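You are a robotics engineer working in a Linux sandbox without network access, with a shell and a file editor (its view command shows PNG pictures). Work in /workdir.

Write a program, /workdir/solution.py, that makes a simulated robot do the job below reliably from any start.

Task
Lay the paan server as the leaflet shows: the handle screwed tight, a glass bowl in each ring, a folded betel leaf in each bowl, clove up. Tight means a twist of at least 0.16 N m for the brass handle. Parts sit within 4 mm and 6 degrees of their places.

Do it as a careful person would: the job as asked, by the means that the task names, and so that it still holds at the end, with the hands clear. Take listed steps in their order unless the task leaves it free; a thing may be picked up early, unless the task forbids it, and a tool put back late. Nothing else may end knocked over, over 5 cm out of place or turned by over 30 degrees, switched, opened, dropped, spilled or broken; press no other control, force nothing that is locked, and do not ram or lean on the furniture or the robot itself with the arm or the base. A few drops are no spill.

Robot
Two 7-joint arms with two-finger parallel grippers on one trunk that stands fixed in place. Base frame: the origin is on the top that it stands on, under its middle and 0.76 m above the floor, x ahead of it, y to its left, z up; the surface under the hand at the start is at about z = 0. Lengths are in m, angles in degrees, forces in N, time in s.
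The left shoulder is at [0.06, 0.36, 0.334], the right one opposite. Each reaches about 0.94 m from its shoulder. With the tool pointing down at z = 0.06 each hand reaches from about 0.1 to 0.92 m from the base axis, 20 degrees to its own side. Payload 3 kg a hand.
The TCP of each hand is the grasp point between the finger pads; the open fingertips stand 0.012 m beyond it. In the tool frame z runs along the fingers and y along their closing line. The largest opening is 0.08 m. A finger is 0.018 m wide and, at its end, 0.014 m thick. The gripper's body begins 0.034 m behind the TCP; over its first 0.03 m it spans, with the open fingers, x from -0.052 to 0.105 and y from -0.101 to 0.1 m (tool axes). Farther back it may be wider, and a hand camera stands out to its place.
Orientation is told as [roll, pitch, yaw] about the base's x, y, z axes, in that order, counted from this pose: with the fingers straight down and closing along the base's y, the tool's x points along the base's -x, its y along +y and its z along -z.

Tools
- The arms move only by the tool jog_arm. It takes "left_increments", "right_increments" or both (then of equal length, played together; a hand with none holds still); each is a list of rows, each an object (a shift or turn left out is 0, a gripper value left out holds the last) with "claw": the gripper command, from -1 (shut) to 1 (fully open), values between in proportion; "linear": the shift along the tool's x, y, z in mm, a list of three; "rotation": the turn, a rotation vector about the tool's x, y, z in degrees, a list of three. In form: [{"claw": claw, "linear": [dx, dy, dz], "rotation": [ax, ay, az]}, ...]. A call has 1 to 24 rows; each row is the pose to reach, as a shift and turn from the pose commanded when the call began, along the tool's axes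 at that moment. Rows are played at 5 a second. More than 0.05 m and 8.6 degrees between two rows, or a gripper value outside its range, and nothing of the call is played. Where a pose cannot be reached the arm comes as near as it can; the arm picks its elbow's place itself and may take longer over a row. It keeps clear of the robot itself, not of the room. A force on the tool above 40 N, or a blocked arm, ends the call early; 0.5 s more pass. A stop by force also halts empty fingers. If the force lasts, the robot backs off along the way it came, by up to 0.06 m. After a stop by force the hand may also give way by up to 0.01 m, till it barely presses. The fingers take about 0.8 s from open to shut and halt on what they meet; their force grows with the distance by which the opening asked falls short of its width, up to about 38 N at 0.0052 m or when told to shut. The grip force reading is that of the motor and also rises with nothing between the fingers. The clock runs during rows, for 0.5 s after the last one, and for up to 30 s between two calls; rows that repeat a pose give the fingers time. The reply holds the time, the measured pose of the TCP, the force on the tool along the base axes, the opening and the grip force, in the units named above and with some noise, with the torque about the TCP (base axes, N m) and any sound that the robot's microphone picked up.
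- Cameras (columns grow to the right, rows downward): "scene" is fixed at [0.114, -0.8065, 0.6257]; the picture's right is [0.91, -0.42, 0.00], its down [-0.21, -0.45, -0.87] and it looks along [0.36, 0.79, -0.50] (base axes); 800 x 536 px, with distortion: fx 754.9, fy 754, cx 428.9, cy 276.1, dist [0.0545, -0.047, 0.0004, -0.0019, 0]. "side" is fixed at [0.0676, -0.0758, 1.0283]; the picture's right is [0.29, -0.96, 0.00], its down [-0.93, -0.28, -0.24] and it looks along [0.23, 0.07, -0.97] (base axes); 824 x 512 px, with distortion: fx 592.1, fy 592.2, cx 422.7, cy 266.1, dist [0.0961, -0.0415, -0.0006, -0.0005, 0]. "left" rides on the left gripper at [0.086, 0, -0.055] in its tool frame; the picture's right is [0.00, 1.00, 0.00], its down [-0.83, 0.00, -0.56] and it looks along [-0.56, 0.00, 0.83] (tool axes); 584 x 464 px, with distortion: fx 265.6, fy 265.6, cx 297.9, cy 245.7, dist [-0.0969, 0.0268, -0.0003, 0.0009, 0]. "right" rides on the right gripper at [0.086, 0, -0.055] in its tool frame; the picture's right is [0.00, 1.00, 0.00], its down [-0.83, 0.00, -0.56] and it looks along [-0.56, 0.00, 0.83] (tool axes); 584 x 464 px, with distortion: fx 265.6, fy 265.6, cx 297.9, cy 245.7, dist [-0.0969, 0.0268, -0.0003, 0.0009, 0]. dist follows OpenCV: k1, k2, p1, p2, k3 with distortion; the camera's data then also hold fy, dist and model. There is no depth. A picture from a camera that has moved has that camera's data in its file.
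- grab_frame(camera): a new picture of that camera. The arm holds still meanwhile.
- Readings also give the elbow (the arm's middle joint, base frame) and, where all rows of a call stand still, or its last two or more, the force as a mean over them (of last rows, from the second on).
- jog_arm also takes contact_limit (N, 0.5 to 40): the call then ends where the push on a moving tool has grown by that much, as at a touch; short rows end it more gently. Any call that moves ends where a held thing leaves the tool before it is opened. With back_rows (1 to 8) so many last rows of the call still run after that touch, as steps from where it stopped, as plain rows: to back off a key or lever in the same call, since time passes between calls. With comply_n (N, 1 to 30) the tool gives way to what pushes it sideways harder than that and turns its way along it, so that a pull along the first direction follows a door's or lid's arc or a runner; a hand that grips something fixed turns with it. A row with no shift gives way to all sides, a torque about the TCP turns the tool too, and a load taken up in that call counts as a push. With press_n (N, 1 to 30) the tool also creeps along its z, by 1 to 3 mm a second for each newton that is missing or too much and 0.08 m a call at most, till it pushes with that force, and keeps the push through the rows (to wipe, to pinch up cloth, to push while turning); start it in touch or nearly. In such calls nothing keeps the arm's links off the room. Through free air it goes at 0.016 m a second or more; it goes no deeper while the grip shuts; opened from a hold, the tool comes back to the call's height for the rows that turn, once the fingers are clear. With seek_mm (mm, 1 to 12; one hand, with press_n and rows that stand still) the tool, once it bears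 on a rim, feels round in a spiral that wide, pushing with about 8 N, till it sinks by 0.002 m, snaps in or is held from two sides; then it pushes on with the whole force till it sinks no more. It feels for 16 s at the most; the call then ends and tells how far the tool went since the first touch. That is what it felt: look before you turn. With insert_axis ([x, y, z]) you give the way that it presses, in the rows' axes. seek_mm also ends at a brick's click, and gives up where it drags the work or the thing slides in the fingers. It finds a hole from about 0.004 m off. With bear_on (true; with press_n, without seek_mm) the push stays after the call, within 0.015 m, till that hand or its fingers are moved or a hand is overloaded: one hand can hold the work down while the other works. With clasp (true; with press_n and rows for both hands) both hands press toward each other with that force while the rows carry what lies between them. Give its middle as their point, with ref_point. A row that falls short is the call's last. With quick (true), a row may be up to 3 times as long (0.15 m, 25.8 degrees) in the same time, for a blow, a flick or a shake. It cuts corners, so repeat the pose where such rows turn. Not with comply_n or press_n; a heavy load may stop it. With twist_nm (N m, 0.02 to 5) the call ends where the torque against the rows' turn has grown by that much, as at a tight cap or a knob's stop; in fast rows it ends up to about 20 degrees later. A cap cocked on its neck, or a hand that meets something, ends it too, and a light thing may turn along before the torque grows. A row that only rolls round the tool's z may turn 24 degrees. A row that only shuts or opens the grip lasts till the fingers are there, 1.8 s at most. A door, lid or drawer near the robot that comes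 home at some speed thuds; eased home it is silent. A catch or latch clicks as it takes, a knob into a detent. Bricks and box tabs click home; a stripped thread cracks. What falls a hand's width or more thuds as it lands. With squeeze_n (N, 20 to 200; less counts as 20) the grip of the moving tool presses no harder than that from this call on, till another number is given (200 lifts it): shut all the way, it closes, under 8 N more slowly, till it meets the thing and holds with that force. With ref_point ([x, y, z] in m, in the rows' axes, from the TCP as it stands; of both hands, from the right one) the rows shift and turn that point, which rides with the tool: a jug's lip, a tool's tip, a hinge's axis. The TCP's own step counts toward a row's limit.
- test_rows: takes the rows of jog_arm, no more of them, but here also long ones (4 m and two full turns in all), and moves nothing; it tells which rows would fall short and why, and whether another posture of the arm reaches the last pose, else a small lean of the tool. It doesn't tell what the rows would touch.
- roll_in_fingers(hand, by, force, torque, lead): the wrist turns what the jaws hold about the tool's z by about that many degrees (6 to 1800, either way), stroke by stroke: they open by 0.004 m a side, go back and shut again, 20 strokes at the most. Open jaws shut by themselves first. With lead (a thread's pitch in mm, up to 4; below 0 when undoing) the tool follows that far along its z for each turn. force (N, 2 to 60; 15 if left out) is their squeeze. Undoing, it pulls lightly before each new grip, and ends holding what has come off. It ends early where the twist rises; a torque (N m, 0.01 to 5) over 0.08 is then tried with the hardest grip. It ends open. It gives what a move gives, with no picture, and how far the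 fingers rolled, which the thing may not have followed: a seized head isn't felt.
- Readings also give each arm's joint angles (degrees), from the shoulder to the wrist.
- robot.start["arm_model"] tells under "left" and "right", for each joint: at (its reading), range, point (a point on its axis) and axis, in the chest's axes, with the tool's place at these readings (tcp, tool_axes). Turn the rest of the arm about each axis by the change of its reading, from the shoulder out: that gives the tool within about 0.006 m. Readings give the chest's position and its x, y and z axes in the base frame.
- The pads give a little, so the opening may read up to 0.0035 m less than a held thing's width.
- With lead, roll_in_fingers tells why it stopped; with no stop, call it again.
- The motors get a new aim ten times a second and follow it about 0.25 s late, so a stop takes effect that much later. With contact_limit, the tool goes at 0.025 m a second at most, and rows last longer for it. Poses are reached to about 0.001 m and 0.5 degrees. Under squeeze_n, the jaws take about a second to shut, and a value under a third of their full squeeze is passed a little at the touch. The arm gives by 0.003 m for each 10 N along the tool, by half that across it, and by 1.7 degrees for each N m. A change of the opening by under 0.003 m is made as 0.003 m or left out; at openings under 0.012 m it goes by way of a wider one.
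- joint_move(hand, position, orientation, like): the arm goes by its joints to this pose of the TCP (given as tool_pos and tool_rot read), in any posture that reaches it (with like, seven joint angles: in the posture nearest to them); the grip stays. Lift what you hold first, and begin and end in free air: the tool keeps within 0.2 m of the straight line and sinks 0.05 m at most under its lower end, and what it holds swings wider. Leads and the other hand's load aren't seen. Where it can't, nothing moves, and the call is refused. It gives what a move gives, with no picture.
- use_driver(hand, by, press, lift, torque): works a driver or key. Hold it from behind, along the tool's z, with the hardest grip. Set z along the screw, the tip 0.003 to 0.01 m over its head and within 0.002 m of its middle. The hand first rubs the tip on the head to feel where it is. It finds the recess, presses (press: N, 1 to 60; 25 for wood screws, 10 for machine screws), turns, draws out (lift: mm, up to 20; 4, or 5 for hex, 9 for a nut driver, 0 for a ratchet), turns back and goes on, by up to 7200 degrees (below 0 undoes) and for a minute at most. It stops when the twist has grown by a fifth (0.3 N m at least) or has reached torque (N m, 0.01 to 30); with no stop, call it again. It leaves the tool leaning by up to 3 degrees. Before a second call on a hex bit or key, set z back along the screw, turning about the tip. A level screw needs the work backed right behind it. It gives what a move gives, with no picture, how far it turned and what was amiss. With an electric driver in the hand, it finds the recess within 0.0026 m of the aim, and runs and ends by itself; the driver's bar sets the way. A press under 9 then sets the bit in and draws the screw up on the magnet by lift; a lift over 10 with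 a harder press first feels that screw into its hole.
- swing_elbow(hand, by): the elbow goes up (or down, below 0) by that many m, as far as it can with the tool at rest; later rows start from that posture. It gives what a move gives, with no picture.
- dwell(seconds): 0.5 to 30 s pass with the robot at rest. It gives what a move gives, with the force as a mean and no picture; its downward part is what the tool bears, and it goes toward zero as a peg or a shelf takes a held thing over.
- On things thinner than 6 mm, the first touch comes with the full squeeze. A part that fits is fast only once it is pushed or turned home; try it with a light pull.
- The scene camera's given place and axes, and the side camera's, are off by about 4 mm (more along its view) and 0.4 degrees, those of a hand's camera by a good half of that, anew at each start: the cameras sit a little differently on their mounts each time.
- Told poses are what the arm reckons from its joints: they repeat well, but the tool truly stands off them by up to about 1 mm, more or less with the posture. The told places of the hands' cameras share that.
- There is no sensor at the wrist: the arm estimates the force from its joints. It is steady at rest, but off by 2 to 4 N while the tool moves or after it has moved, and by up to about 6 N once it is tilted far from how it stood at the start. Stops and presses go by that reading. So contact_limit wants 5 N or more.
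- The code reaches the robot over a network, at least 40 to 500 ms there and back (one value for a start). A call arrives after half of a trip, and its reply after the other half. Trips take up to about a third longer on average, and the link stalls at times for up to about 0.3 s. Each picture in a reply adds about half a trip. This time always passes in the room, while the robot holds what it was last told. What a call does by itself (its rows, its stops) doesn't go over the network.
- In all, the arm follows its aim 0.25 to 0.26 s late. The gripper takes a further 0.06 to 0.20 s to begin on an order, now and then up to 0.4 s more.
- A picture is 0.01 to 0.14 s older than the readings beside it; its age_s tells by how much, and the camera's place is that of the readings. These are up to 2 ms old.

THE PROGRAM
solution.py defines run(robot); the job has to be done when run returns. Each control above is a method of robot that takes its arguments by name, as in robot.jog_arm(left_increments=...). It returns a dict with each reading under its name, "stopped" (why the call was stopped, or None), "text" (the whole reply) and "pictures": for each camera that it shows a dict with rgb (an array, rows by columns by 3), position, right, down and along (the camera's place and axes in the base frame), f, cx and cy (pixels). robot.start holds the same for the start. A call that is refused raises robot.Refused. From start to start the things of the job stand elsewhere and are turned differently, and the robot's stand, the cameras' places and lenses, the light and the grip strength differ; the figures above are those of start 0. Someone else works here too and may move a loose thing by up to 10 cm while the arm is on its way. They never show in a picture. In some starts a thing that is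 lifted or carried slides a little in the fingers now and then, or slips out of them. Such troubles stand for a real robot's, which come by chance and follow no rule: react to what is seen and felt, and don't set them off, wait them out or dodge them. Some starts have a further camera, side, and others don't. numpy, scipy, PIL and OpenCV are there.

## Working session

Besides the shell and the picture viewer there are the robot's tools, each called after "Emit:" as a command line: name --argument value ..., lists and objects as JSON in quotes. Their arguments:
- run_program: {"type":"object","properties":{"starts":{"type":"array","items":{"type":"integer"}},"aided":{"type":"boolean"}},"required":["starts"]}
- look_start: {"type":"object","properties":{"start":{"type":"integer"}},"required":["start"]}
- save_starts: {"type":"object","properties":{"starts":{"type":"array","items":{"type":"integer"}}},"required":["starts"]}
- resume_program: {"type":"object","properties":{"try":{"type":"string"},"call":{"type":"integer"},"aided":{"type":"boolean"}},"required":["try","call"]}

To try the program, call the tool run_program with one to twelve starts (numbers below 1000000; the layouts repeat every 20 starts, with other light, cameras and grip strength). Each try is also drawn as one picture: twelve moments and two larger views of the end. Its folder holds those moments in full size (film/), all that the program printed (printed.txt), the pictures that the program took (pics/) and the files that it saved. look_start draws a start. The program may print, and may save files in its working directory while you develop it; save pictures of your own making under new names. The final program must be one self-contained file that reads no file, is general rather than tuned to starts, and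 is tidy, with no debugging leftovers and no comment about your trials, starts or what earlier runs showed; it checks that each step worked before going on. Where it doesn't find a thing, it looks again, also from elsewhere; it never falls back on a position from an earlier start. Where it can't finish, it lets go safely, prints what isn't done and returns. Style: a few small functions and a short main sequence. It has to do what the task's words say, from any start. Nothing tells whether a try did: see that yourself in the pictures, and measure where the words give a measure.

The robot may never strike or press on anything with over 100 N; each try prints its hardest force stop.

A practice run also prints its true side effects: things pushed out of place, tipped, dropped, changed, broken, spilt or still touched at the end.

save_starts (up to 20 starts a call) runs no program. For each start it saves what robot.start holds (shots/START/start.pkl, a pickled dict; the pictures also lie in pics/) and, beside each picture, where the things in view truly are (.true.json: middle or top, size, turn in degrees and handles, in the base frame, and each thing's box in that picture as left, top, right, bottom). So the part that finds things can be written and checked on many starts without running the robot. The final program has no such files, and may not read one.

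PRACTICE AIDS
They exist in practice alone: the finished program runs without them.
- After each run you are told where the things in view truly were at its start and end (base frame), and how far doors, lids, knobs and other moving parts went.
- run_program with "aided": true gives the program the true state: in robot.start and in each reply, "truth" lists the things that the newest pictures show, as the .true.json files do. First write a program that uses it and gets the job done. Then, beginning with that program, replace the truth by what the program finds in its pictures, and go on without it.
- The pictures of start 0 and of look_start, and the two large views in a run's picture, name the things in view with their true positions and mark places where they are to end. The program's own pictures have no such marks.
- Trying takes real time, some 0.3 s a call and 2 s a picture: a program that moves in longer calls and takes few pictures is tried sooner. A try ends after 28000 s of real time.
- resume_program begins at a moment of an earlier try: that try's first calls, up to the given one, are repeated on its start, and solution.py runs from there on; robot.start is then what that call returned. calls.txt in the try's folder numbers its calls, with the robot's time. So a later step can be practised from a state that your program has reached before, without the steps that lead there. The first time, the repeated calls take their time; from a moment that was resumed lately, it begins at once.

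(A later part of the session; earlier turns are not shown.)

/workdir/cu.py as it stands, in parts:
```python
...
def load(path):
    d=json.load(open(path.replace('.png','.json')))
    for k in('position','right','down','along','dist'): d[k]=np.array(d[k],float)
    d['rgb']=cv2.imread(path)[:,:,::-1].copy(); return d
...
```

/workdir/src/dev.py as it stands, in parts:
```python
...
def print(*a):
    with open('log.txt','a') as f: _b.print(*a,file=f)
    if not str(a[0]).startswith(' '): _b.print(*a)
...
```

```bash
cd /workdir && cat src/dev.py src/res.py lg.sh off.py t11.py t14.py ed.py; ls runs; cat summ.txt | head -60
```

```text
# ---- dev only
import pickle as _pk, time as _time
_LOG=[]
import builtins as _b
def print(*a):
    with open('log.txt','a') as f: _b.print(*a,file=f)
    if not str(a[0]).startswith(' '): _b.print(*a)
class _Spy:
    def __init__(s,r): s.r=r; s.start=r.start; s.Refused=r.Refused; s.n=0; s.last=dict(r.start); s.truth=r.start.get('truth'); s.t0=_time.time()
    def __getattr__(s,name):
        f=getattr(s.r,name)
        def g(**kw):
            s.n+=1
            if s.n>900: raise SystemExit('dev call budget')
            r=f(**kw)
            if name=='grab_frame':
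                import traceback
                h=kw['camera']; s.truth=r.get('truth')
                _LOG.append(dict(hand=h,call=s.n,clock=s.last['clock'],truth=r.get('truth'),pos=s.last.get(h+'_tool_pos'),rot=s.last.get(h+'_tool_rot'),opening=s.last.get(h+'_grip_width'),
                    tag=getattr(_Spy,'tag',None),stack=[x.name for x in traceback.extract_stack()[-7:-1]],cam={k:v for k,v in r['pictures'][h].items() if k!='rgb'}))
                _pk.dump(_LOG,open('views.pkl','wb'))
            elif name=='test_rows':
                if 'short' in r['text']: print('   test:',r['text'][:230])
            else:
                prev=s.last; s.last=r
                extra=[l for l in r['text'].split('\n') if not l.startswith(('left_','right_','chest','clock','strokes','left joints','right joints')) and 'changed by as much' not in l]
                if r.get('stopped') and name=='jog_arm':
                    extra=[]
                    h='left' if 'left_increments' in kw else 'right'; print('   stop',s.n,str(r['stopped'])[:50],'rows',len(kw[h+'_increments']),'from',prev[h+'_tool_pos'],prev[h+'_force'],'to',r[h+'_tool_pos'],r[h+'_force'],r[h+'_grip_width'],r[h+'_grasp_force'])
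                if extra: print('   call',s.n,'t',r['clock'],str(extra)[:230])
            return r
        return g
_fit=fit
_FITS=[]
def _err(shape,P,truth):
    nm={id(LEAF):'folded betel leaf',id(BOWL):'glass serving bowl',id(HANDLE):'brass handle',id(SERVER):'paan server'}[id(shape)]
    off={id(LEAF):[0.004,0,0.0125],id(BOWL):[0,0,0.027],id(HANDLE):[0,0,0.0625],id(SERVER):[0,0,0.016]}[id(shape)]
    c=[(np.linalg.norm(d:=carried(Q:=P@frame(axes=turn(k)),off)-t['centre']),d,Q,t) for t in truth or [] if t['name']==nm for k in(0,120,240)]
    o='%s %s t%.1f'%(nm.split()[-1],np.round(P[:3,3]*1000).astype(int),tilt(P))
    if c:
        _,d,Q,t=min(c,key=lambda x:x[0]+(abs(wrap(bearing(x[2][:,0])-x[3]['yaw']))/3000 if shape is LEAF else 0))
        o+=' err %s T%s'%(np.round(d*1000,1),t['tilt'])+(' y%.1f'%wrap(bearing(Q[:,0])-t['yaw']) if shape is LEAF else '')
    return o
def fit(views,shape,guess,slack,*a,**k):
    import sys
    f=_fit(views,shape,guess,slack,*a,**k)
    fr=sys._getframe(1);n=fr.f_code.co_name
    if n=='locate': n=fr.f_back.f_code.co_name
    if n!='find_held': _note(n,views,shape,guess,slack,f)
    return f
_held=find_held
def find_held(view,shape,grip,slack):
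    f=_held(view,shape,grip,slack); _note('held',[view],shape,view.tool@inverse(grip),slack,f); return f
def _note(n,views,shape,guess,slack,f):
    if not n.startswith('<'):
        print(' fit',_SPY.n,n,views[-1].arm.hand[0],len(views),'m%.2f'%f.match,_err(shape,f.pose,_SPY.truth))
        _FITS.append(dict(n=_SPY.n,who=n,shape=[id(x) for x in(SERVER,HANDLE,BOWL,LEAF)].index(id(shape)),guess=guess,slack=slack,pose=f.pose,match=f.match,mount=views[-1].arm.mount,hand=views[-1].arm.hand,nv=len(views)))
        _pk.dump(_FITS,open('fits.pkl','wb'))
_sc=shows_clove
def shows_clove(views,leaf):
    r=_sc(views,leaf); print(' clove',_SPY.n,r,'yaw %.1f'%(bearing(leaf[:,0])%120),_err(LEAF,leaf,_SPY.truth)); return r
_read=Table.read
def _r(s,views):
    t=_time.process_time();_read(s,views);print(' survey',_SPY.n,'%.1fs'%(_time.process_time()-t),'stand %.3f'%s.stand,'cups',len(s.cups),[(p.kind.name[0],*np.round(p.pose[:3,3]*1000).astype(int).tolist(),round(tilt(p.pose))) for p in s.parts])
Table.read=_r
_grip=Arm.grip
def _g(s,o,*a,**k):
    r=_grip(s,o,*a,**k);print(' grip',_SPY.n,s.hand[0],o,'->',s.opening,s.squeeze,np.round(s.pose[:3,3],4),_SPY.last[s.hand+'_tool_rot'],_SPY.last[s.hand+'_force']);return r
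Arm.grip=_g
_run=run
def run(robot):
    global _SPY
    _SPY=_Spy(robot); np.set_printoptions(suppress=True); _run(_SPY); print('END calls',_SPY.n,'pics',len(_LOG),'clock',_SPY.last['clock'],'real',round(_time.time()-_SPY.t0))
_wi=Worker.__init__
def _w(s,r): _wi(s,r); s.tight=True
Worker.__init__=_w
# compact log: lg.sh run [maxlines]
grep -v "seat_bowls\|check_server\|pick_up\|grasp . 1\|fingers rolled\|stops so far" runs/$1/log.txt | sed 's/stopped in row/row/; s/ hand would fall short//; s/; \(another\|no clear\) posture.*//' | cut -c1-${3:-170} | head -${2:-70}
# offline harness
import sys,types,os
from data import *
from mont import mont
for _f in ('a_geo','a_shape','b_view','b_see'):
    if os.path.exists(f'src/{_f}.py'): exec(compile(open(f'src/{_f}.py').read(),f'src/{_f}.py','exec'),globals())
_arms={}
class FakeArm:
    def __init__(s,hand): s.mount=np.eye(4); s.hand=hand
def mk(v):
    a=_arms.setdefault((v['run'],v['hand']),FakeArm(v['hand']))
    r,p,y=v['rot']; a.pose=tool(v['pos'],y,p,r); a.opening=v['opening']
    P=pic(v); w=View(P,a); w.v=v; w.bgr=P['rgb'][:,:,::-1].copy(); return w
def tr(v,name): return [t for t in v['truth'] if t['name']==name]
SERV,BOWLN,LEAFN,HANDN='paan server','glass serving bowl','folded betel leaf','brass handle'
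def draw(w,shape,pose,im=None,col=(255,0,255),z=1):
    im=cv2.resize(w.bgr,None,fx=z,fy=z,interpolation=cv2.INTER_CUBIC) if im is None else im
    for p in outline(w,shape,pose)[1]: cv2.circle(im,tuple(np.rint((p+.5)*z-.5).astype(int)),1 if z>2 else 0,col,-1)
    return im
def crop(w,im,P,half,z=1,size=320):
    c=(w.project(P)+.5)*z-.5;h=half*w.scale(np.asarray(P))*z
    M=np.array([[2*h/size,0,c[0]-h],[0,2*h/size,c[1]-h]])
    return cv2.warpAffine(im,M,(size,size),flags=cv2.INTER_LINEAR|cv2.WARP_INVERSE_MAP)
def loadcal():
    if os.path.exists('cal.pkl'):
        for k,m in pickle.load(open('cal.pkl','rb')).items(): _arms.setdefault(k,FakeArm(k[1])).mount=m
np.set_printoptions(precision=2,suppress=True,linewidth=200)
SH=None
def fits(run): return pickle.load(open(run+'/fits.pkl','rb'))
def at(run,n):
    v=[v for v in views(run) if v['call']<=n][-1]; w=mk(v)
    m=[f['mount'] for f in fits(run) if f['hand']==v['hand']]
    if m: w.arm.mount=m[-1]
    return w
SHAPES=(SERVER,HANDLE,BOWL,LEAF)
def showfit(run,n,z=1):
    w=at(run,n);f=max([f for f in fits(run) if f['n']==n],key=lambda f:f['match']);sh=SHAPES[f['shape']]
    im=cv2.resize(w.bgr,None,fx=z,fy=z,interpolation=cv2.INTER_CUBIC)
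    pts,px,out,ok=(rim_edges if sh is BOWL else edges)(w,sh,f['pose'],0.0003)
    for p,o in zip(w.project(carried(f['pose'],pts)),ok): cv2.circle(im,tuple(np.rint((p+.5)*z-.5).astype(int)),1,(255,255,0) if o else (255,0,255),-1)
    cv2.putText(im,'%s %d m%.2f'%(run[5:],n,f['match']),(3,14),0,0.5,(0,255,255));return im
for _f in ('c_arm','d_plan'): exec(compile(open(f'src/{_f}.py').read(),f'src/{_f}.py','exec'),globals())
class _R:
    start=pickle.load(open('shots/0/start.pkl','rb')); Refused=Exception
ARMS=[Arm(_R,'left'),Arm(_R,'right')]
def table(run,n):
    vs=[v for v in views(run) if v['call']<=n and v['stack'][-2]=='survey'][-4:]
    T=Table(ARMS); W=[at(run,v['call']) for v in vs]; T.read(W); T.W=W; return T
from off import *
import time,multiprocessing
def layout(s):
    T={}
    for f in glob.glob(f'shots/{s}/**/*.true.json',recursive=True):
        d=json.load(open(f));d=d if isinstance(d,list) else d.get('things',d)
        for t in d:
            if 'yaw' in t: T[t['name'],tuple(t['centre'])]=t
    seen=[]
    if os.path.exists(f'runs/009_start{s}'):
        V=views(f'runs/009_start{s}')
        for v in V[:2]:
            for t in v['truth']:
                if 'yaw' in t and not any(k[0]==t['name'] and np.linalg.norm(np.subtract(k[1],t['centre']))<0.01 for k in T): T[t['name'],tuple(t['centre'])]=t
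        loadcal(); seen=[f.pose for f in find_leaves([mk(v) for v in V[:2]],(0.3,0),0.4) if f.match>0.7]
    T=list(T.values());g=lambda n:[t for t in T if n in t['name']]
    tb=Table(ARMS);tb.server=frame(g('paan server')[0]['centre'][:2]+[0]);tb.stand=g('leaflet')[0]['centre'][0]-0.096 if g('leaflet') else tb.server[0,3]+.243
    tb.cups=[tb.server@frame([x,y,0]) for x,y in((.11,-.39),(.165,-.31),(.075,-.305))]
    H=Part(HANDLES,frame(g('brass handle')[0]['centre'][:2]+[.008]))
    B=[Part(BOWLS,frame(t['centre'][:2]+[.008])) for t in g('glass serving bowl')]
    L=[Part(LEAVES,frame(t['centre'],turn(t['yaw']))@frame([-.004,0,-.012])) for t in g('folded betel')][:3]
    for l in L:
        for p in seen:
            if apart(p,l.pose)<0.015 and tilt(p)>15: l.pose=p
    return tb,H,B,L
def one(a):
    s,seed=a;tb,H,B,L=layout(s);o=f'{s}: ';t0=time.time();tb.parts=[H]+B+L
    if seed:
        rg=np.random.default_rng(seed*100+s)
        for p in (B[rg.integers(3)],L[rg.integers(3)],H):
            for _ in range(50):
                q=frame(turn(rg.uniform(0,360))@[rg.uniform(.04,.1),0,0])@p.pose
                if tb.room(p.hull(q),tb.posts(p))>0.005: p.pose=q;break
    B.sort(key=lambda p:p.pose[0,3]);L.sort(key=lambda p:p.pose[0,3])
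    def do(p,places):
        for pl in sorted(places,key=lambda q:-abs(q[1,3]-p.pose[1,3])):
            P=next(tb.easiest([x for a in ARMS for x in tb.plans(a,p,pl,[])],p),None)
            if P: break
        places[:]=[q for q in places if q is not pl]
        if not P: r=' NONE%s%s'%(p.kind.name[0],p.pose[:2,3].round(2))
        else:
            c,a,pick,put,grip=P;rt=tb.route(a,raised(pick,0.03),raised(put,p.kind.lift),p,grip)
            r=' %s%s%.1f/%d/h%d'%(p.kind.name[0],a.hand[0].upper(),c,180-tilt(put),1000*(rt[0]@inverse(grip))[2,3])
        p.pose=pl;return r
    o+=do(H,[raised(tb.server,0.019)]);S=ring_seats(tb.server)
    for b in B: o+=do(b,S)
    S=[raised(x@LEAF_PLACE,.025) for x in ring_seats(tb.server)]
    for b in L: o+=do(b,S)
    if not seed and s%4==0:
        for l in L: tb.parts.remove(l)
        for x in ring_seats(tb.server): o+=do(Part(CLOVES,x@LEAF_PLACE@nudge([4,2,0,0,0,12])),[x@LEAF_PLACE])
    return o+' %.0fs'%(time.time()-t0)
if __name__=='__main__':
    with multiprocessing.Pool(min(os.cpu_count(),8)) as P:
        for o in P.imap(one,[(s,int(sys.argv[1])) for s in range(20)]): print(o,flush=True)
from off import *
T=table('runs/015_start41',226); print('cups',np.round(T.cups,3).tolist())
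print([(np.round(p,3).tolist(),round(s,2)) for p,s in find_rims(T.W, CUP_RADIUS, CUP_HEIGHT, T.server[:2,3], 0.5, 0.3, 9)])
run='runs/015_start33';T=table(run,353); print([(np.round(p,3).tolist(),round(s,2)) for p,s in find_rims(T.W, CUP_RADIUS, CUP_HEIGHT, T.server[:2,3], 0.5, 0.3, 9)])
leaf=min(T.all(LEAVES),key=lambda p:p.pose[0,3]); leaf.pose=[f for f in fits(run) if f['n']==371][0]['pose']; print(leaf.pose)
arm=ARMS[0];posts=T.posts(leaf)
out=[]
for g,c in LEAVES.grips:
    for k in LEAVES.turns:
        P=leaf.pose@frame(axes=turn(k))@g
        h=arm.hull(P);f=carried(P,finger_points(0.051))
        out.append((round(T.room(np.r_[h,f],posts),3),round(arm.strain(P),2),round(f[:,2].min(),4),round(h[:,2].min(),3),np.round(P[:3,2],2).tolist(),round(arm.polar(P)[3])))
for o in sorted(out)[::-1][:25]: print(*o)
cv2.imwrite('v/a.png',np.hstack([at(run,371).bgr,T.W[1].bgr]))
def sub(p,*pairs):
    p='/workdir/src/'+p; s=open(p).read()
    for a,b in zip(pairs[::2],pairs[1::2]):
        assert s.count(a)==1,(p,s.count(a),a); s=s.replace(a,b)
    open(p,'w').write(s)
def between(p,a,b,new):
    p='/workdir/src/'+p; s=open(p).read(); i=s.index(a); j=s.index(b,i+1) if b else len(s)
    open(p,'w').write(s[:i]+new+s[j:])
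002_start0
003_start0
004_start0
005_start0
006_start0
007_start0
008_start0
009_start1
009_start10
009_start12
009_start13
009_start14
009_start15
009_start19
009_start3
009_start5
009_start6
009_start7
009_start8
010_start20
010_start21
011_start21
011_start22
012_start22
013_start22
014_start22
015_start33
015_start41
016_start26
016_start30
016_start32
016_start33
== 0 ['scene', 'right', 'left', 'side'] [0.5543, 0.0757, 0.3497] [0.5243, -0.42, 0.2482] [0.0, 0.0, 0.0] [-0.0001, -0.0001, 0.3339] scene [ 0.114  -0.8065  0.6257] side [ 0.0676 -0.0758  1.0283]
    brass handle (0.47, -0.188, 0.071) [0.028, 0.028, 0.125] -90.0 0 [0.008, 0.133] 
    folded betel leaf (0.273, -0.147, 0.02) [0.042, 0.044, 0.025] 110.0 0 [0.008, 0.033] 
    folded betel leaf (0.344, -0.209, 0.02) [0.042, 0.044, 0.025] 120.0 0 [0.008, 0.033] 
    folded betel leaf (0.456, -0.121, 0.015) [0.042, 0.044, 0.025] 156.0 27 [-0.01, 0.039] 
    food box (0.56, -0.6, 0.03) [0.162, 0.09, 0.061] -12.0 0 [0.0, 0.061] 
    glass serving bowl (0.237, 0.2, 0.035) [0.096, 0.095, 0.054] -90.0 0 [0.008, 0.062] 
    glass serving bowl (0.355, 0.2, 0.035) [0.096, 0.095, 0.054] -50.0 0 [0.008, 0.062] 
    glass serving bowl (0.473, 0.2, 0.035) [0.096, 0.095, 0.054] -10.0 0 [0.008, 0.062] 
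    honey jar (0.6, -0.43, 0.048) [0.07, 0.07, 0.096] -102.0 0 [0.0, 0.096] 
    leaflet (0.649, -0.016, 0.133) [0.42, 0.193, 0.265] -88.0 0 [0.0, 0.265] 
    lid (0.56, -0.6, 0.059) [0.17, 0.098, 0.017] -12.0 0 [0.051, 0.068] 
    lid (0.6, -0.43, 0.093) [0.06, 0.059, 0.014] -102.0 0 [0.086, 0.1] 
    paan server (0.305, 0.005, 0.016) [0.224, 0.224, 0.032] -90.0 0 [0.0, 0.032] 
    steel cup of cardamom pods (0.415, -0.385, 0.02) [0.074, 0.072, 0.04] -90.0 0 [0.0, 0.04] 
    steel cup of fennel seeds (0.38, -0.3, 0.02) [0.074, 0.072, 0.04] -90.0 0 [0.0, 0.04] 
    steel cup of rock sugar (0.47, -0.305, 0.02) [0.074, 0.072, 0.04] -90.0 0 [0.0, 0.04] 
== 1 ['scene', 'right', 'left', 'side'] [0.5428, 0.0129, 0.2482] [0.3576, -0.3957, 0.342] [0.0, 0.0, 0.0] [-0.0001, 0.0001, 0.334] scene [-0.1819  0.3244  0.8202] side [ 0.0914 -0.1757  1.0128]
    brass handle (0.42, -0.188, 0.071) [0.028, 0.028, 0.125] -90.0 0 [0.008, 0.133] 
    folded betel leaf (0.13, -0.153, 0.015) [0.042, 0.044, 0.025] 174.0 21 [-0.004, 0.035] 
    folded betel leaf (0.269, -0.183, 0.02) [0.042, 0.044, 0.025] -18.0 0 [0.008, 0.033] 
    folded betel leaf (0.344, -0.192, 0.02) [0.042, 0.044, 0.025] 29.0 0 [0.008, 0.033] 
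    glass bowl (0.623, 0.257, 0.027) [0.096, 0.095, 0.054] -6.0 0 [0.0, 0.054] 
    glass serving bowl (0.187, 0.2, 0.035) [0.096, 0.095, 0.054] -90.0 0 [0.008, 0.062] 
    glass serving bowl (0.305, 0.2, 0.035) [0.096, 0.095, 0.054] -50.0 0 [0.008, 0.062] 
    glass serving bowl (0.423, 0.2, 0.035) [0.096, 0.095, 0.054] -10.0 0 [0.008, 0.062] 
    honey jar (0.55, -0.43, 0.048) [0.07, 0.07, 0.096] -102.0 0 [0.0, 0.096] 
    leaflet (0.593, -0.03, 0.133) [0.42, 0.193, 0.265] -90.0 0 [0.0, 0.265] 
    lid (0.55, -0.43, 0.093) [0.06, 0.059, 0.014] -102.0 0 [0.086, 0.1] 
    paan server (0.255, 0.005, 0.016) [0.224, 0.224, 0.032] -90.0 0 [0.0, 0.032] 
    rolled betel leaf piece (0.618, 0.276, 0.011) None None None None {'corners': [[0.635, 0.278, 0.013], [0.629, 0.287, 0.017], [0.604, 0.27, 0.009], [0.607, 0.265, 0.01]], 'top_z': 0.02, 'own_corners': [[0.605, 0.269, 0.007], [0.604, 0.27, 0.009], [0.629, 0.287, 0.017], [0.631, 0.284, 0.013]], 'lies_open': 0.37}
    steel cup of cardamom pods (0.365, -0.385, 0.02) [0.074, 0.072, 0.04] -90.0 0 [0.0, 0.04] 
    steel cup of fennel seeds (0.33, -0.3, 0.02) [0.074, 0.072, 0.04] -90.0 0 [0.0, 0.04] 
    steel cup of rock sugar (0.42, -0.305, 0.02) [0.074, 0.072, 0.04] -90.0 0 [0.0, 0.04] 
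== 2 ['scene', 'right', 'left', 'side'] [0.5375, -0.0183, 0.3055] [0.4387, -0.5085, 0.331] [0.0, 0.0, 0.0] [-0.0, -0.0002, 0.334] scene [ 0.825  -0.6261  0.6607] side [-0.1891 -0.1714  1.3745]
    brass handle (0.42, -0.188, 0.071) [0.028, 0.028, 0.125] -90.0 0 [0.008, 0.133] 
    folded betel leaf (0.179, -0.161, 0.02) [0.042, 0.044, 0.025] 101.0 0 [0.008, 0.033] 
    folded betel leaf (0.335, -0.215, 0.02) [0.042, 0.044, 0.025] 84.0 0 [0.008, 0.033] 
    folded betel leaf (0.359, -0.153, 0.02) [0.042, 0.044, 0.025] -4.0 0 [0.008, 0.033] 
    glass serving bowl (0.187, 0.2, 0.035) [0.096, 0.095, 0.054] -90.0 0 [0.008, 0.062] 
    glass serving bowl (0.305, 0.2, 0.035) [0.096, 0.095, 0.054] -50.0 0 [0.008, 0.062] 
    glass serving bowl (0.423, 0.2, 0.035) [0.096, 0.095, 0.054] -10.0 0 [0.008, 0.062] 
    honey jar (0.55, -0.43, 0.048) [0.07, 0.07, 0.096] -102.0 0 [0.0, 0.096] 
    leaflet (0.595, -0.021, 0.133) [0.42, 0.193, 0.265] -91.0 0 [0.0, 0.265] 
    lid (0.51, -0.6, 0.059) [0.17, 0.098, 0.017] -12.0 0 [0.051, 0.068] 
    lid (0.55, -0.43, 0.093) [0.06, 0.059, 0.014] -102.0 0 [0.086, 0.1] 
    paan server (0.255, 0.005, 0.016) [0.224, 0.224, 0.032] -90.0 0 [0.0, 0.032] 
    side plate (0.26, -0.585, 0.01) [0.17, 0.167, 0.02] -90.0 0 [0.0, 0.02] 
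    steel cup of cardamom pods (0.365, -0.385, 0.02) [0.074, 0.072, 0.04] -90.0 0 [0.0, 0.04] 
    steel cup of fennel seeds (0.33, -0.3, 0.02) [0.074, 0.072, 0.04] -90.0 0 [0.0, 0.04] 
    steel cup of rock sugar (0.42, -0.305, 0.02) [0.074, 0.072, 0.04] -90.0 0 [0.0, 0.04] 
== 3 ['scene', 'right', 'left', 'side'] [0.527, 0.1821, 0.3155] [0.543, -0.2268, 0.3283] [0.0, 0.0, 0.0] [-0.0, 0.0, 0.3339] scene [0.0979 0.6747 0.8147] side [-0.0769  0.0094  1.0055]
    brass handle (0.47, -0.088, 0.071) [0.028, 0.028, 0.125] -90.0 0 [0.008, 0.133] 
    folded betel leaf (0.214, -0.122, 0.02) [0.042, 0.044, 0.025] 50.0 0 [0.008, 0.033] 
    folded betel leaf (0.322, -0.044, 0.02) [0.042, 0.044, 0.025] 79.0 0 [0.008, 0.033] 
    folded betel leaf (0.507, -0.023, 0.016) [0.042, 0.044, 0.025] -8.0 32 [-0.009, 0.041] 
    folded betel leaf piece (0.635, 0.347, 0.011) None None None None {'corners': [[0.649, 0.362, 0.014], [0.64, 0.369, 0.011], [0.621, 0.339, 0.01], [0.635, 0.326, 0.009]], 'top_z': 0.018, 'own_corners': [[0.633, 0.332, 0.011], [0.632, 0.333, 0.014], [0.643, 0.362, 0.017], [0.646, 0.363, 0.016]], 'lies_open': 0.52}
    glass bowl (0.64, 0.348, 0.027) [0.096, 0.095, 0.054] 20.0 0 [0.0, 0.054] 
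    glass serving bowl (0.237, 0.3, 0.035) [0.096, 0.095, 0.054] -90.0 0 [0.008, 0.062] 
    glass serving bowl (0.355, 0.3, 0.035) [0.096, 0.095, 0.054] -50.0 0 [0.008, 0.062] 
```

```bash
cd /workdir && grep "^==\|folded betel leaf (" summ.txt | awk '/^==/{printf "\n%s: ",$2} /folded/{printf "%s%s%s t%s | ",$4,$5,$6,$11}'; echo; ls shots/13 shots/13/pics runs/016_start33 runs/016_start33/film; sh lg.sh 016_start33 200 200 | tail -50; python3 -c "
import pickle;s=pickle.load(open('shots/13/start.pkl','rb'));import pprint;print(s['arm_model']['right'])"
```

```text
0: (0.273,-0.147,0.02) t0 | (0.344,-0.209,0.02) t0 | (0.456,-0.121,0.015) t27 | 
1: (0.13,-0.153,0.015) t21 | (0.269,-0.183,0.02) t0 | (0.344,-0.192,0.02) t0 | 
2: (0.179,-0.161,0.02) t0 | (0.335,-0.215,0.02) t0 | (0.359,-0.153,0.02) t0 | 
3: (0.214,-0.122,0.02) t0 | (0.322,-0.044,0.02) t0 | (0.507,-0.023,0.016) t32 | 
4: (0.161,-0.114,0.02) t0 | (0.254,-0.109,0.02) t0 | (0.357,-0.151,0.02) t0 | 
5: (0.268,-0.064,0.02) t0 | (0.393,-0.052,0.02) t0 | (0.465,0.027,0.017) t22 | 
6: (0.152,-0.255,0.015) t32 | (0.27,-0.198,0.02) t0 | (0.351,-0.215,0.02) t0 | 
7: (0.242,-0.148,0.02) t0 | (0.319,-0.133,0.02) t0 | (0.459,-0.077,0.018) t22 | 
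8: (0.25,-0.269,0.02) t0 | (0.269,-0.201,0.02) t0 | (0.403,-0.269,0.02) t0 | 
9: (0.242,-0.148,0.02) t0 | (0.319,-0.133,0.02) t0 | (0.411,-0.147,0.02) t0 | 
10: (0.182,-0.004,0.015) t34 | (0.199,-0.08,0.02) t0 | (0.309,-0.015,0.02) t0 | 
11: (0.258,-0.072,0.02) t0 | (0.321,-0.002,0.02) t0 | (0.37,-0.07,0.02) t0 | 
12: (0.181,-0.143,0.015) t31 | (0.264,-0.117,0.02) t0 | (0.347,-0.141,0.02) t0 | 
13: (0.14,-0.244,0.018) t24 | (0.329,-0.189,0.02) t0 | (0.433,-0.048,0.012) t0 | 
14: (0.194,-0.222,0.02) t0 | (0.263,-0.217,0.02) t0 | (0.334,-0.191,0.02) t0 | 
15: (0.218,-0.174,0.02) t0 | (0.322,-0.156,0.02) t0 | (0.49,-0.131,0.02) t0 | 
16: (0.246,-0.078,0.02) t0 | (0.319,-0.033,0.02) t0 | (0.394,-0.042,0.02) t0 | 
17: (0.245,-0.28,0.02) t0 | (0.319,-0.233,0.02) t0 | (0.419,-0.246,0.02) t0 | 
18: (0.2,-0.187,0.02) t0 | (0.307,-0.185,0.02) t0 | (0.398,-0.184,0.02) t0 | 
19: (0.207,-0.123,0.02) t0 | (0.312,-0.053,0.02) t0 | (0.405,-0.067,0.02) t0 | 
runs/016_start33:
calls.txt
film
film.png
fits.pkl
log.txt
pics
printed.txt
solution.py
views.pkl

runs/016_start33/film:
00_0s.png
01_22s.png
02_40s.png
03_64s.png
04_182s.png
05_220s.png
06_261s.png
07_310s.png
08_367s.png
09_459s.png
10_539s.png
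11_631s.png

shots/13:
pics
start.pkl

shots/13/pics:
000_left.json
000_left.png
000_left.true.json
000_right.json
000_right.png
000_right.true.json
000_scene.json
000_scene.png
000_scene.true.json
000_side.json
000_side.png
000_side.true.json
   test: left: row 1, 2, 3, 4, 5 (row 1: the arm would meet the other arm; short by 0.066 m and 16.0 degrees
   test: left: row 1, 3, 4, 8 (row 1: the arm would meet the other arm; short by 0.035 m and 10.0 degrees
   test: left: row 1, 2, 3, 4 (row 1: the arm would meet the other arm; short by 0.046 m and 15.0 degrees
   test: left: row 1, 2, 3, 4, 5 (row 1: the arm would meet the other arm; short by 0.066 m and 16.0 degrees
Setback: neither hand can get the leaf to its place
 survey 315 7.2s stand 0.507 cups 3 [('h', 255, 5, 20, 0), ('l', 315, 15, 27, 36), ('l', 139, -240, 9, 26), ('l', 224, 62, 23, 3), ('b', 221, -49, 16, 0), ('b', 316, 5, 16, 0), ('b', 221, 60, 16, 0)]
   test: left: row 9, 10 (row 9: the arm would meet the other arm; short by 0.039 m and 3.0 degrees
   test: left: row 9 (row 9: the arm would meet the other arm; short by 0.006 m and 0.0 degrees
   test: left: row 9, 10 (row 9: the arm would meet the other arm; short by 0.026 m and 3.0 degrees
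 fit 331 lay_leaf l 1 m0.97 leaf [ 139 -239   11] t24.7 err [1.5 2.2 5.8] T24 y1.3
 clove 331 True yaw 50.3 leaf [ 139 -239   11] t24.7 err [1.5 2.2 5.8] T24 y1.3
   test: left: row 1, 2, 3, 4, 5, 6 (row 1: the arm would meet the other arm; short by 0.015 m and 8.0 degrees
   test: left: row 1, 2, 3, 4, 5 (row 1: the arm would meet the other arm; short by 0.059 m and 29.0 degrees
   test: left: row 1, 2, 3, 4, 5, 6 (row 1: the arm would meet the other arm; short by 0.021 m and 11.0 degrees
   test: left: row 1, 2, 3, 4, 5 (row 1: the arm would meet the other arm; short by 0.012 m and 6.0 degrees
   test: left: row 1, 2, 3, 4, 5, 6 (row 1: the arm would meet the other arm; short by 0.017 m and 9.0 degrees
   test: left: row 1, 2, 3, 4, 5 (row 1: the arm would meet the other arm; short by 0.059 m and 29.0 degrees
   test: left: row 2, 3, 4, 5 (row 2: the arm would meet the other arm; short by 0.03 m and 16.0 degrees
   test: left: row 1, 2, 3, 4, 5, 6 (row 1: the arm would meet the other arm; short by 0.026 m and 13.0 degrees
   test: left: row 1, 2, 3, 4, 5, 6, 9 (row 1: the arm would meet the other arm; short by 0.015 m and 8.0 degrees
   test: left: row 2, 3, 4, 5 (row 2: the arm would meet the other arm; short by 0.036 m and 21.0 degrees
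   test: left: row 2, 3, 4, 5, 8, 9 (row 2: the arm would meet the other arm; short by 0.03 m and 16.0 degrees
 fit 346 grasp l 2 m0.80 leaf [ 138 -241    8] t25.5 err [-0.2  0.7  2.5] T24 y0.5
   call 347 t 615.6 ["left hand out of reach, approached as far as the arm can: row 2 (row 2: the arm would meet the robot's body; short by 0.003 m and 0.0 degrees)"]
   call 348 t 616.5 ["left hand out of reach, approached as far as the arm can: row 1 (row 1: the arm would meet the robot's body; short by 0.01 m and 1.0 degrees)"]
   call 349 t 617.3 ["left hand out of reach, approached as far as the arm can: row 1 (row 1: the arm would meet the robot's body; short by 0.003 m and 0.0 degrees)"]
Setback: the fingers met something beside the leaf
   call 350 t 619.6 ['left hand out of reach, approached as far as the arm can: row 8 (row 8: the arm would meet the other arm; short by 0.005 m and 0.0 degrees)']
   call 351 t 620.9 ['left hand out of reach, approached as far as the arm can: row 1 (row 1: the arm would meet the other arm; short by 0.024 m and 0.0 degrees)']
Setback: the left hand did not get there (out of reach)
   call 352 t 621.8 ['left hand out of reach, approached as far as the arm can: row 1 (row 1: the arm would meet the other arm; short by 0.004 m and 0.0 degrees)']
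   call 353 t 622.6 ['left hand out of reach, approached as far as the arm can: row 1 (row 1: the arm would meet the other arm; short by 0.024 m and 0.0 degrees)']
Setback: the left hand did not get there (out of reach)
   call 354 t 623.5 ['left hand out of reach, approached as far as the arm can: row 1 (row 1: the arm would meet the other arm; short by 0.004 m and 0.0 degrees)']
   call 355 t 624.3 ['left hand out of reach, approached as far as the arm can: row 1 (row 1: the arm would meet the other arm; short by 0.024 m and 0.0 degrees)']
Setback: the left hand did not get there (out of reach)
   call 356 t 625.2 ['left hand out of reach, approached as far as the arm can: row 1 (row 1: the arm would meet the other arm; short by 0.004 m and 0.0 degrees)']
   call 357 t 626.0 ['left hand out of reach, approached as far as the arm can: row 1 (row 1: the arm would meet the other arm; short by 0.024 m and 0.0 degrees)']
Setback: the left hand did not get there (out of reach)
   call 358 t 626.9 ['left hand out of reach, approached as far as the arm can: row 1 (row 1: the arm would meet the other arm; short by 0.004 m and 0.0 degrees)']
   call 359 t 627.7 ['left hand out of reach, approached as far as the arm can: row 1 (row 1: the arm would meet the other arm; short by 0.024 m and 0.0 degrees)']
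Setback: the left hand did not get there (out of reach)
   call 360 t 628.6 ['left hand out of reach, approached as far as the arm can: row 1 (row 1: the arm would meet the other arm; short by 0.004 m and 0.0 degrees)']
   call 361 t 629.4 ['left hand out of reach, approached as far as the arm can: row 1 (row 1: the arm would meet the other arm; short by 0.024 m and 0.0 degrees)']
Setback: the left hand did not get there (out of reach)
   call 362 t 630.3 ['left hand out of reach, approached as far as the arm can: row 1 (row 1: the arm would meet the other arm; short by 0.004 m and 0.0 degrees)']
   call 363 t 631.1 ['left hand out of reach, approached as far as the arm can: row 1 (row 1: the arm would meet the other arm; short by 0.024 m and 0.0 degrees)']
Setback: the left hand did not get there (out of reach)
Not done: a leaf in each bowl
END calls 363 pics 64 clock 631.1 real 633
{'at': [-4.36, -27.63, 1.33, 151.76, 0.74, 55.85, -3.57], 'range': [[-164.0, 164.0], [-99.0, 99.0], [-164.0, 164.0], [6.0, 174.0], [-164.0, 164.0], [-33.0, 179.0], [-209.0, 119.0]], 'point': [[0.06, -0.36, 0.0], [0.06, -0.36, 0.0], [-0.0861, -0.3489, 0.28], [-0.0131, -0.3525, 0.3183], [0.3504, -0.3743, 0.171], [0.3504, -0.3743, 0.171], [0.4382, -0.3798, 0.0641]], 'axis': [[0.0, 0.0, 1.0], [0.076, 0.9971, 0.0], [-0.4624, 0.0352, 0.886], [0.0555, 0.9984, -0.0108], [0.8261, -0.0519, -0.5612], [0.0627, 0.998, 0.0], [0.0002, 0.0, -1.0]], 'slides': [False, False, False, False, False, False, False], 'tcp': [0.4383, -0.3798, -0.0359], 'tool_axes': [[-1.0, 0.0005, -0.0002], [0.0005, 1.0, 0.0], [0.0002, 0.0, -1.0]]}
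```

View /workdir/runs/016_start33/film/11_631s.png

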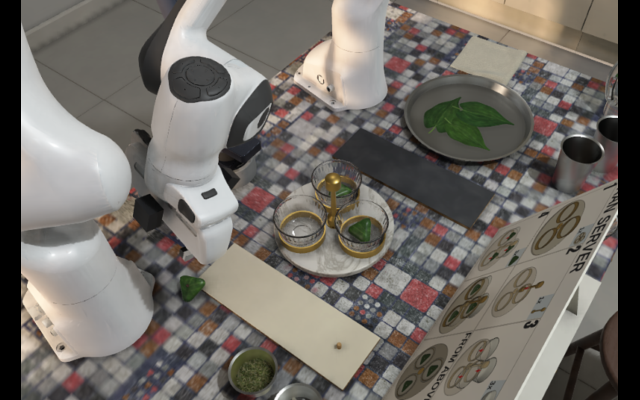

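View /workdir/shots/13/pics/000_side.png

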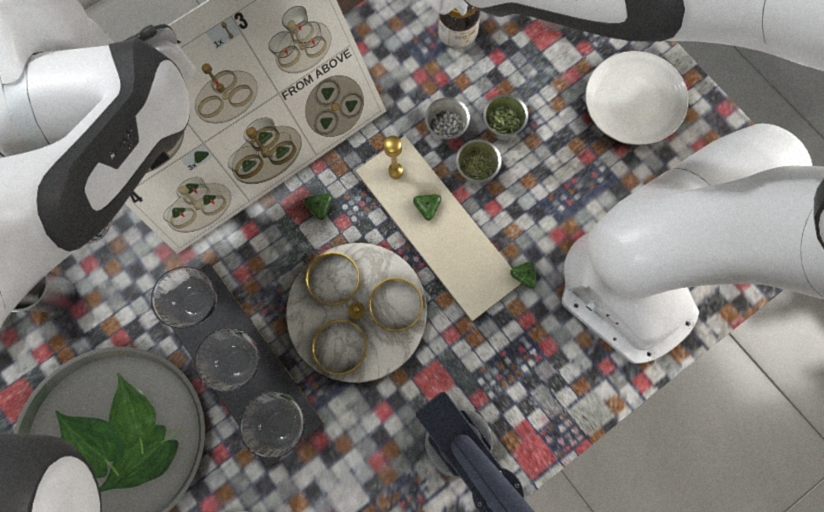

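```bash
cd /workdir && sh lg.sh 016_start33 200 200 | grep -v "test:" | head -90 | tail -62; cat src/x1.py
```

```text
 fit 101 held r 1 m0.73 bowl [223  58  48] t2.9 err [ 1.   0.1 -0. ] T3
   stop 103 row 11 (right hand): the force on the t rows 11 from [0.1807, 0.0703, 0.0972] [-0.9, -0.9, -2.8] to [0.1794, 0.0697, 0.0624] [-0.8, 0.8, 0.6] 0.0041 34.0
 grip 104 r 0.024 -> 0.0241 0.1 [0.1794 0.0697 0.0623] [-12.8, 0.9, 74.7] [-1.3, 0.3, 1.0]
 fit 106 seat_bowl r 1 m0.65 bowl [221  59  16] t0.0 err [-0.3  0.3  0.1] T0
 fit 122 lay_leaf l 1 m0.97 leaf [ 139 -240   11] t24.6 err [0.9 2.1 5.7] T24 y1.3
 clove 122 True yaw 50.3 leaf [ 139 -240   11] t24.6 err [0.9 2.1 5.7] T24 y1.3
Setback: neither hand can get the leaf to its place
 survey 166 6.7s stand 0.507 cups 3 [('h', 255, 6, 21, 0), ('l', 325, -190, 9, 3), ('l', 139, -241, 9, 23), ('l', 438, -50, 1, 9), ('b', 316, 3, 16, 0), ('b', 221, -49, 16, 0), ('b', 221, 59, 16, 0)]
 fit 184 lay_leaf l 2 m0.98 leaf [ 137 -243    5] t22.6 err [-0.9 -1.3 -0. ] T24 y1.1
 clove 184 True yaw 50.1 leaf [ 137 -243    5] t22.6 err [-0.9 -1.3 -0. ] T24 y1.1
Setback: neither hand can get the leaf to its place
 survey 214 7.8s stand 0.507 cups 4 [('h', 256, 5, 20, 0), ('l', 325, -190, 9, 3), ('l', 139, -241, 8, 25), ('l', 438, -50, 0, 9), ('b', 316, 5, 16, 0), ('b', 221, -48, 16, 0), ('b', 220, 59, 16, 0)]
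 fit 231 lay_leaf l 2 m1.00 leaf [ 324 -192    9] t2.6 err [-1.1 -0.5  1.4] T0 y-0.4
 clove 231 True yaw 28.6 leaf [ 324 -192    9] t2.6 err [-1.1 -0.5  1.4] T0 y-0.4
 fit 237 grasp r 3 m0.98 leaf [ 324 -192    9] t2.1 err [-0.9 -0.6  1.4] T0 y-0.2
 grip 240 r 0.038 -> 0.0384 2.1 [ 0.3221 -0.1877  0.026 ] [-0.2, 20.3, 58.9] [0.1, -1.1, 2.1]
 fit 243 held r 1 m0.86 leaf [ 325 -191   38] t1.7 err [-0.1 -0.3  0.6] T0 y-1.8
 fit 246 held r 1 m0.75 leaf [223  60  88] t2.3 err [-0.1 -1.7  1.5] T2 y-1.3
 grip 249 r 0.043 -> 0.0432 0.1 [0.2198 0.0617 0.0621] [4.4, 20.6, 63.6] [0.8, -1.3, 2.3]
 fit 258 lay_leaf r 2 m0.97 leaf [435 -51   0] t5.0 err [-0.3 -0.9  0.8] T0 y-0.5
 clove 258 True yaw 34.6 leaf [435 -51   0] t5.0 err [-0.3 -0.9  0.8] T0 y-0.5
 fit 267 grasp r 3 m0.89 leaf [436 -51   0] t2.4 err [-0.3 -0.7  0.4] T0 y-1.2
 grip 270 r 0.038 -> 0.0388 1.9 [ 0.4345 -0.0545  0.0166] [-1.8, -16.5, 4.4] [0.2, -0.1, 0.0]
 fit 273 held r 1 m0.81 leaf [437 -50  30] t2.0 err [ 1.   0.2 -0.6] T0 y-1.1
 fit 275 held r 1 m0.50 leaf [316   6  88] t2.5 err [0.  1.5 0.2] T2 y-0.8
 grip 278 r 0.043 -> 0.0435 0.0 [0.3217 0.0026 0.0709] [-3.4, -18.2, 121.2] [-1.0, 0.7, -0.9]
   call 286 t 547.0 ['left hand out of reach, approached as far as the arm can: row 7 (row 7: the arm would meet the other arm; short by 0.007 m and 1.0 degrees)']
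   call 287 t 547.8 ['left hand out of reach, approached as far as the arm can: row 1 (row 1: the arm would meet the other arm; short by 0.008 m and 0.0 degrees)']
 fit 294 lay_leaf l 2 m0.98 leaf [ 137 -243    6] t23.1 err [-0.8 -0.9  0.8] T24 y1.1
 clove 294 True yaw 50.1 leaf [ 137 -243    6] t23.1 err [-0.8 -0.9  0.8] T24 y1.1
Setback: neither hand can get the leaf to its place
 survey 315 7.2s stand 0.507 cups 3 [('h', 255, 5, 20, 0), ('l', 315, 15, 27, 36), ('l', 139, -240, 9, 26), ('l', 224, 62, 23, 3), ('b', 221, -49, 16, 0), ('b', 316, 5, 16, 0), ('b', 221, 60, 16, 0)]
 fit 331 lay_leaf l 1 m0.97 leaf [ 139 -239   11] t24.7 err [1.5 2.2 5.8] T24 y1.3
 clove 331 True yaw 50.3 leaf [ 139 -239   11] t24.7 err [1.5 2.2 5.8] T24 y1.3
 fit 346 grasp l 2 m0.80 leaf [ 138 -241    8] t25.5 err [-0.2  0.7  2.5] T24 y0.5
   call 347 t 615.6 ["left hand out of reach, approached as far as the arm can: row 2 (row 2: the arm would meet the robot's body; short by 0.003 m and 0.0 degrees)"]
   call 348 t 616.5 ["left hand out of reach, approached as far as the arm can: row 1 (row 1: the arm would meet the robot's body; short by 0.01 m and 1.0 degrees)"]
   call 349 t 617.3 ["left hand out of reach, approached as far as the arm can: row 1 (row 1: the arm would meet the robot's body; short by 0.003 m and 0.0 degrees)"]
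Setback: the fingers met something beside the leaf
   call 350 t 619.6 ['left hand out of reach, approached as far as the arm can: row 8 (row 8: the arm would meet the other arm; short by 0.005 m and 0.0 degrees)']
   call 351 t 620.9 ['left hand out of reach, approached as far as the arm can: row 1 (row 1: the arm would meet the other arm; short by 0.024 m and 0.0 degrees)']
Setback: the left hand did not get there (out of reach)
   call 352 t 621.8 ['left hand out of reach, approached as far as the arm can: row 1 (row 1: the arm would meet the other arm; short by 0.004 m and 0.0 degrees)']
   call 353 t 622.6 ['left hand out of reach, approached as far as the arm can: row 1 (row 1: the arm would meet the other arm; short by 0.024 m and 0.0 degrees)']
Setback: the left hand did not get there (out of reach)
   call 354 t 623.5 ['left hand out of reach, approached as far as the arm can: row 1 (row 1: the arm would meet the other arm; short by 0.004 m and 0.0 degrees)']
   call 355 t 624.3 ['left hand out of reach, approached as far as the arm can: row 1 (row 1: the arm would meet the other arm; short by 0.024 m and 0.0 degrees)']
Setback: the left hand did not get there (out of reach)
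   call 356 t 625.2 ['left hand out of reach, approached as far as the arm can: row 1 (row 1: the arm would meet the other arm; short by 0.004 m and 0.0 degrees)']
   call 357 t 626.0 ['left hand out of reach, approached as far as the arm can: row 1 (row 1: the arm would meet the other arm; short by 0.024 m and 0.0 degrees)']
Setback: the left hand did not get there (out of reach)
   call 358 t 626.9 ['left hand out of reach, approached as far as the arm can: row 1 (row 1: the arm would meet the other arm; short by 0.004 m and 0.0 degrees)']
   call 359 t 627.7 ['left hand out of reach, approached as far as the arm can: row 1 (row 1: the arm would meet the other arm; short by 0.024 m and 0.0 degrees)']
Setback: the left hand did not get there (out of reach)
   call 360 t 628.6 ['left hand out of reach, approached as far as the arm can: row 1 (row 1: the arm would meet the other arm; short by 0.004 m and 0.0 degrees)']
   call 361 t 629.4 ['left hand out of reach, approached as far as the arm can: row 1 (row 1: the arm would meet the other arm; short by 0.024 m and 0.0 degrees)']
Setback: the left hand did not get there (out of reach)
   call 362 t 630.3 ['left hand out of reach, approached as far as the arm can: row 1 (row 1: the arm would meet the other arm; short by 0.004 m and 0.0 degrees)']
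   call 363 t 631.1 ['left hand out of reach, approached as far as the arm can: row 1 (row 1: the arm would meet the other arm; short by 0.024 m and 0.0 degrees)']
Setback: the left hand did not get there (out of reach)
Not done: a leaf in each bowl
END calls 363 pics 64 clock 631.1 real 633

def run(robot):
    np.set_printoptions(suppress=True,precision=1)
    w=Worker(robot); arm=w.arms[0]; w.use(arm); T=w.table; arm.MAX_CALLS=800
    T.server=frame([0.255,0.005,0]); T.stand=0.499; seats=ring_seats(T.server)
    T.parts=[Part(HANDLES,raised(T.server,HANDLE_SEAT))]+[Part(BOWLS,s) for s in seats]
    def truth(near,name='folded betel leaf'):
        global TR
        if name[0]=='f': TR=robot.grab_frame(camera='left')['truth']
        t=min([t for t in TR if t['name']==name],key=lambda t:np.linalg.norm(np.array(t['centre'][:2])-near[:2,3]))
        return frame(t['centre'],turn(t['yaw']))@frame([-0.004*(name[0]=='f'),0,-0.0115]),t['tilt']
    def side(P,yaw,pitch,depth):
        return min([P@frame(axes=turn(k))@tool([0.004,0,LEAF_WAIST],yaw,pitch)@frame([0,0,-depth]) for k in (0,120,240)],key=lambda Q:gap(Q,want)[1])
    seat=seats[0]; place=seat@LEAF_PLACE; bowl=T.parts[1]
    pin=tool([0.318,0.005,0.1],-135)
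    arm.move(at_least(pin,0.2),pin,opening=0.014)
    P,tl=truth(seat)
    V={'A':(0.001,0,0.0055,0.043),'B':(-0.001,0,0.0055,0.043),'C':(0,0.002,0.008,0.042),'D':(0,0.001,0.008,0.047)}
    for i in range(28):
        v='ABCD'[i%4]; inter,off,depth,op=V[v]
        pick=tool([*P[:2,3],0.022+LEAF_TOP+0.012],-135)
        arm.move(raised(pick,0.02),pick,step=0.012,opening=0.014)
        log=[]
        for ask in (0.005,0.005,0.0046,0.0046,0.0042):
            arm.grip(ask); a=(ask,arm.opening,arm.squeeze); arm.call('dwell',seconds=0.5); log.append(a+(arm.opening,arm.squeeze))
            if arm.squeeze>1: break
            arm.grip(0.012)
        out=tool([0.33,-0.17,0.009+LEAF_TOP+0.012],-135)
        for _ in range(3):
            if not arm.rise(0.115,0.015): break
        try: arm.move(at_least(out,0.115),out,step=0.03)
        except Setback as e: print(e)
        arm.grip(0.054); arm.rise(0.07)
        Q,t2=truth(out)
        print(i,'pinch',log,'moved err',(Q-out)[:2,3]*1000,'dyaw',round(wrap(bearing(Q[:,0])-bearing(P[:,0]))),t2)
        if apart(Q,out)>0.04:
            if apart(Q,seat)>0.02: break
            P=Q; arm.move(at_least(arm.pose,0.115),at_least(pin,0.115),opening=0.014); continue
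        best=None
        for yaw in (90,-90):
            want=tool([0,0,0],180,-13); put=side(place,yaw,-13,depth)
            if gap(put,want)[1]<5: break
        pick=side(Q,yaw,-13,depth)
        arm.move(raised(pick,0.03),pick,step=0.015); arm.grip(0.0385); g=(arm.opening,arm.squeeze)
        for _ in range(3):
            if not arm.rise(0.1,0.015): break
        put=frame(put[:3,3]-off*(put-place)[:3,3]*[0,1,0]/0.004,put[:3,:3])
        f=carried(put,finger_points(op)); r=np.linalg.norm(f[:,:2]-bowl.pose[:2,3],axis=1)
        h=next(h for h in np.arange(0,0.06,0.0005) if np.all(r<np.interp(f[:,2]+h-PLATE_TOP,*BOWL_INSIDE.T)+inter))
        for _ in range(3):
            try: arm.move(at_least(put,0.1),step=0.03); break
            except Setback as e: print(e)
        st=arm.feel(raised(put,h),8); g2=(arm.opening,arm.squeeze)
        H,t3=truth(seat); arm.grip(op); o=arm.opening
        arm.move(at_least(arm.pose,0.125),raised(pin,0.025)); P,t4=truth(seat); B,tb=truth(seat,'glass serving bowl'); bowl.pose=B
        print('   drop',v,g,g2,o,st,'h %.1f'%(h*1000),'held',(H-place)[:3,3]*1000,t3,'land',(P-place)[:2,3]*1000,'yaw',round(wrap(bearing(P[:,0])-30,120)),'tilt',t4,'bowl',(B-seat)[:2,3]*1000,tb)
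        if t4>30: break
    arm.rise(0.2)
```

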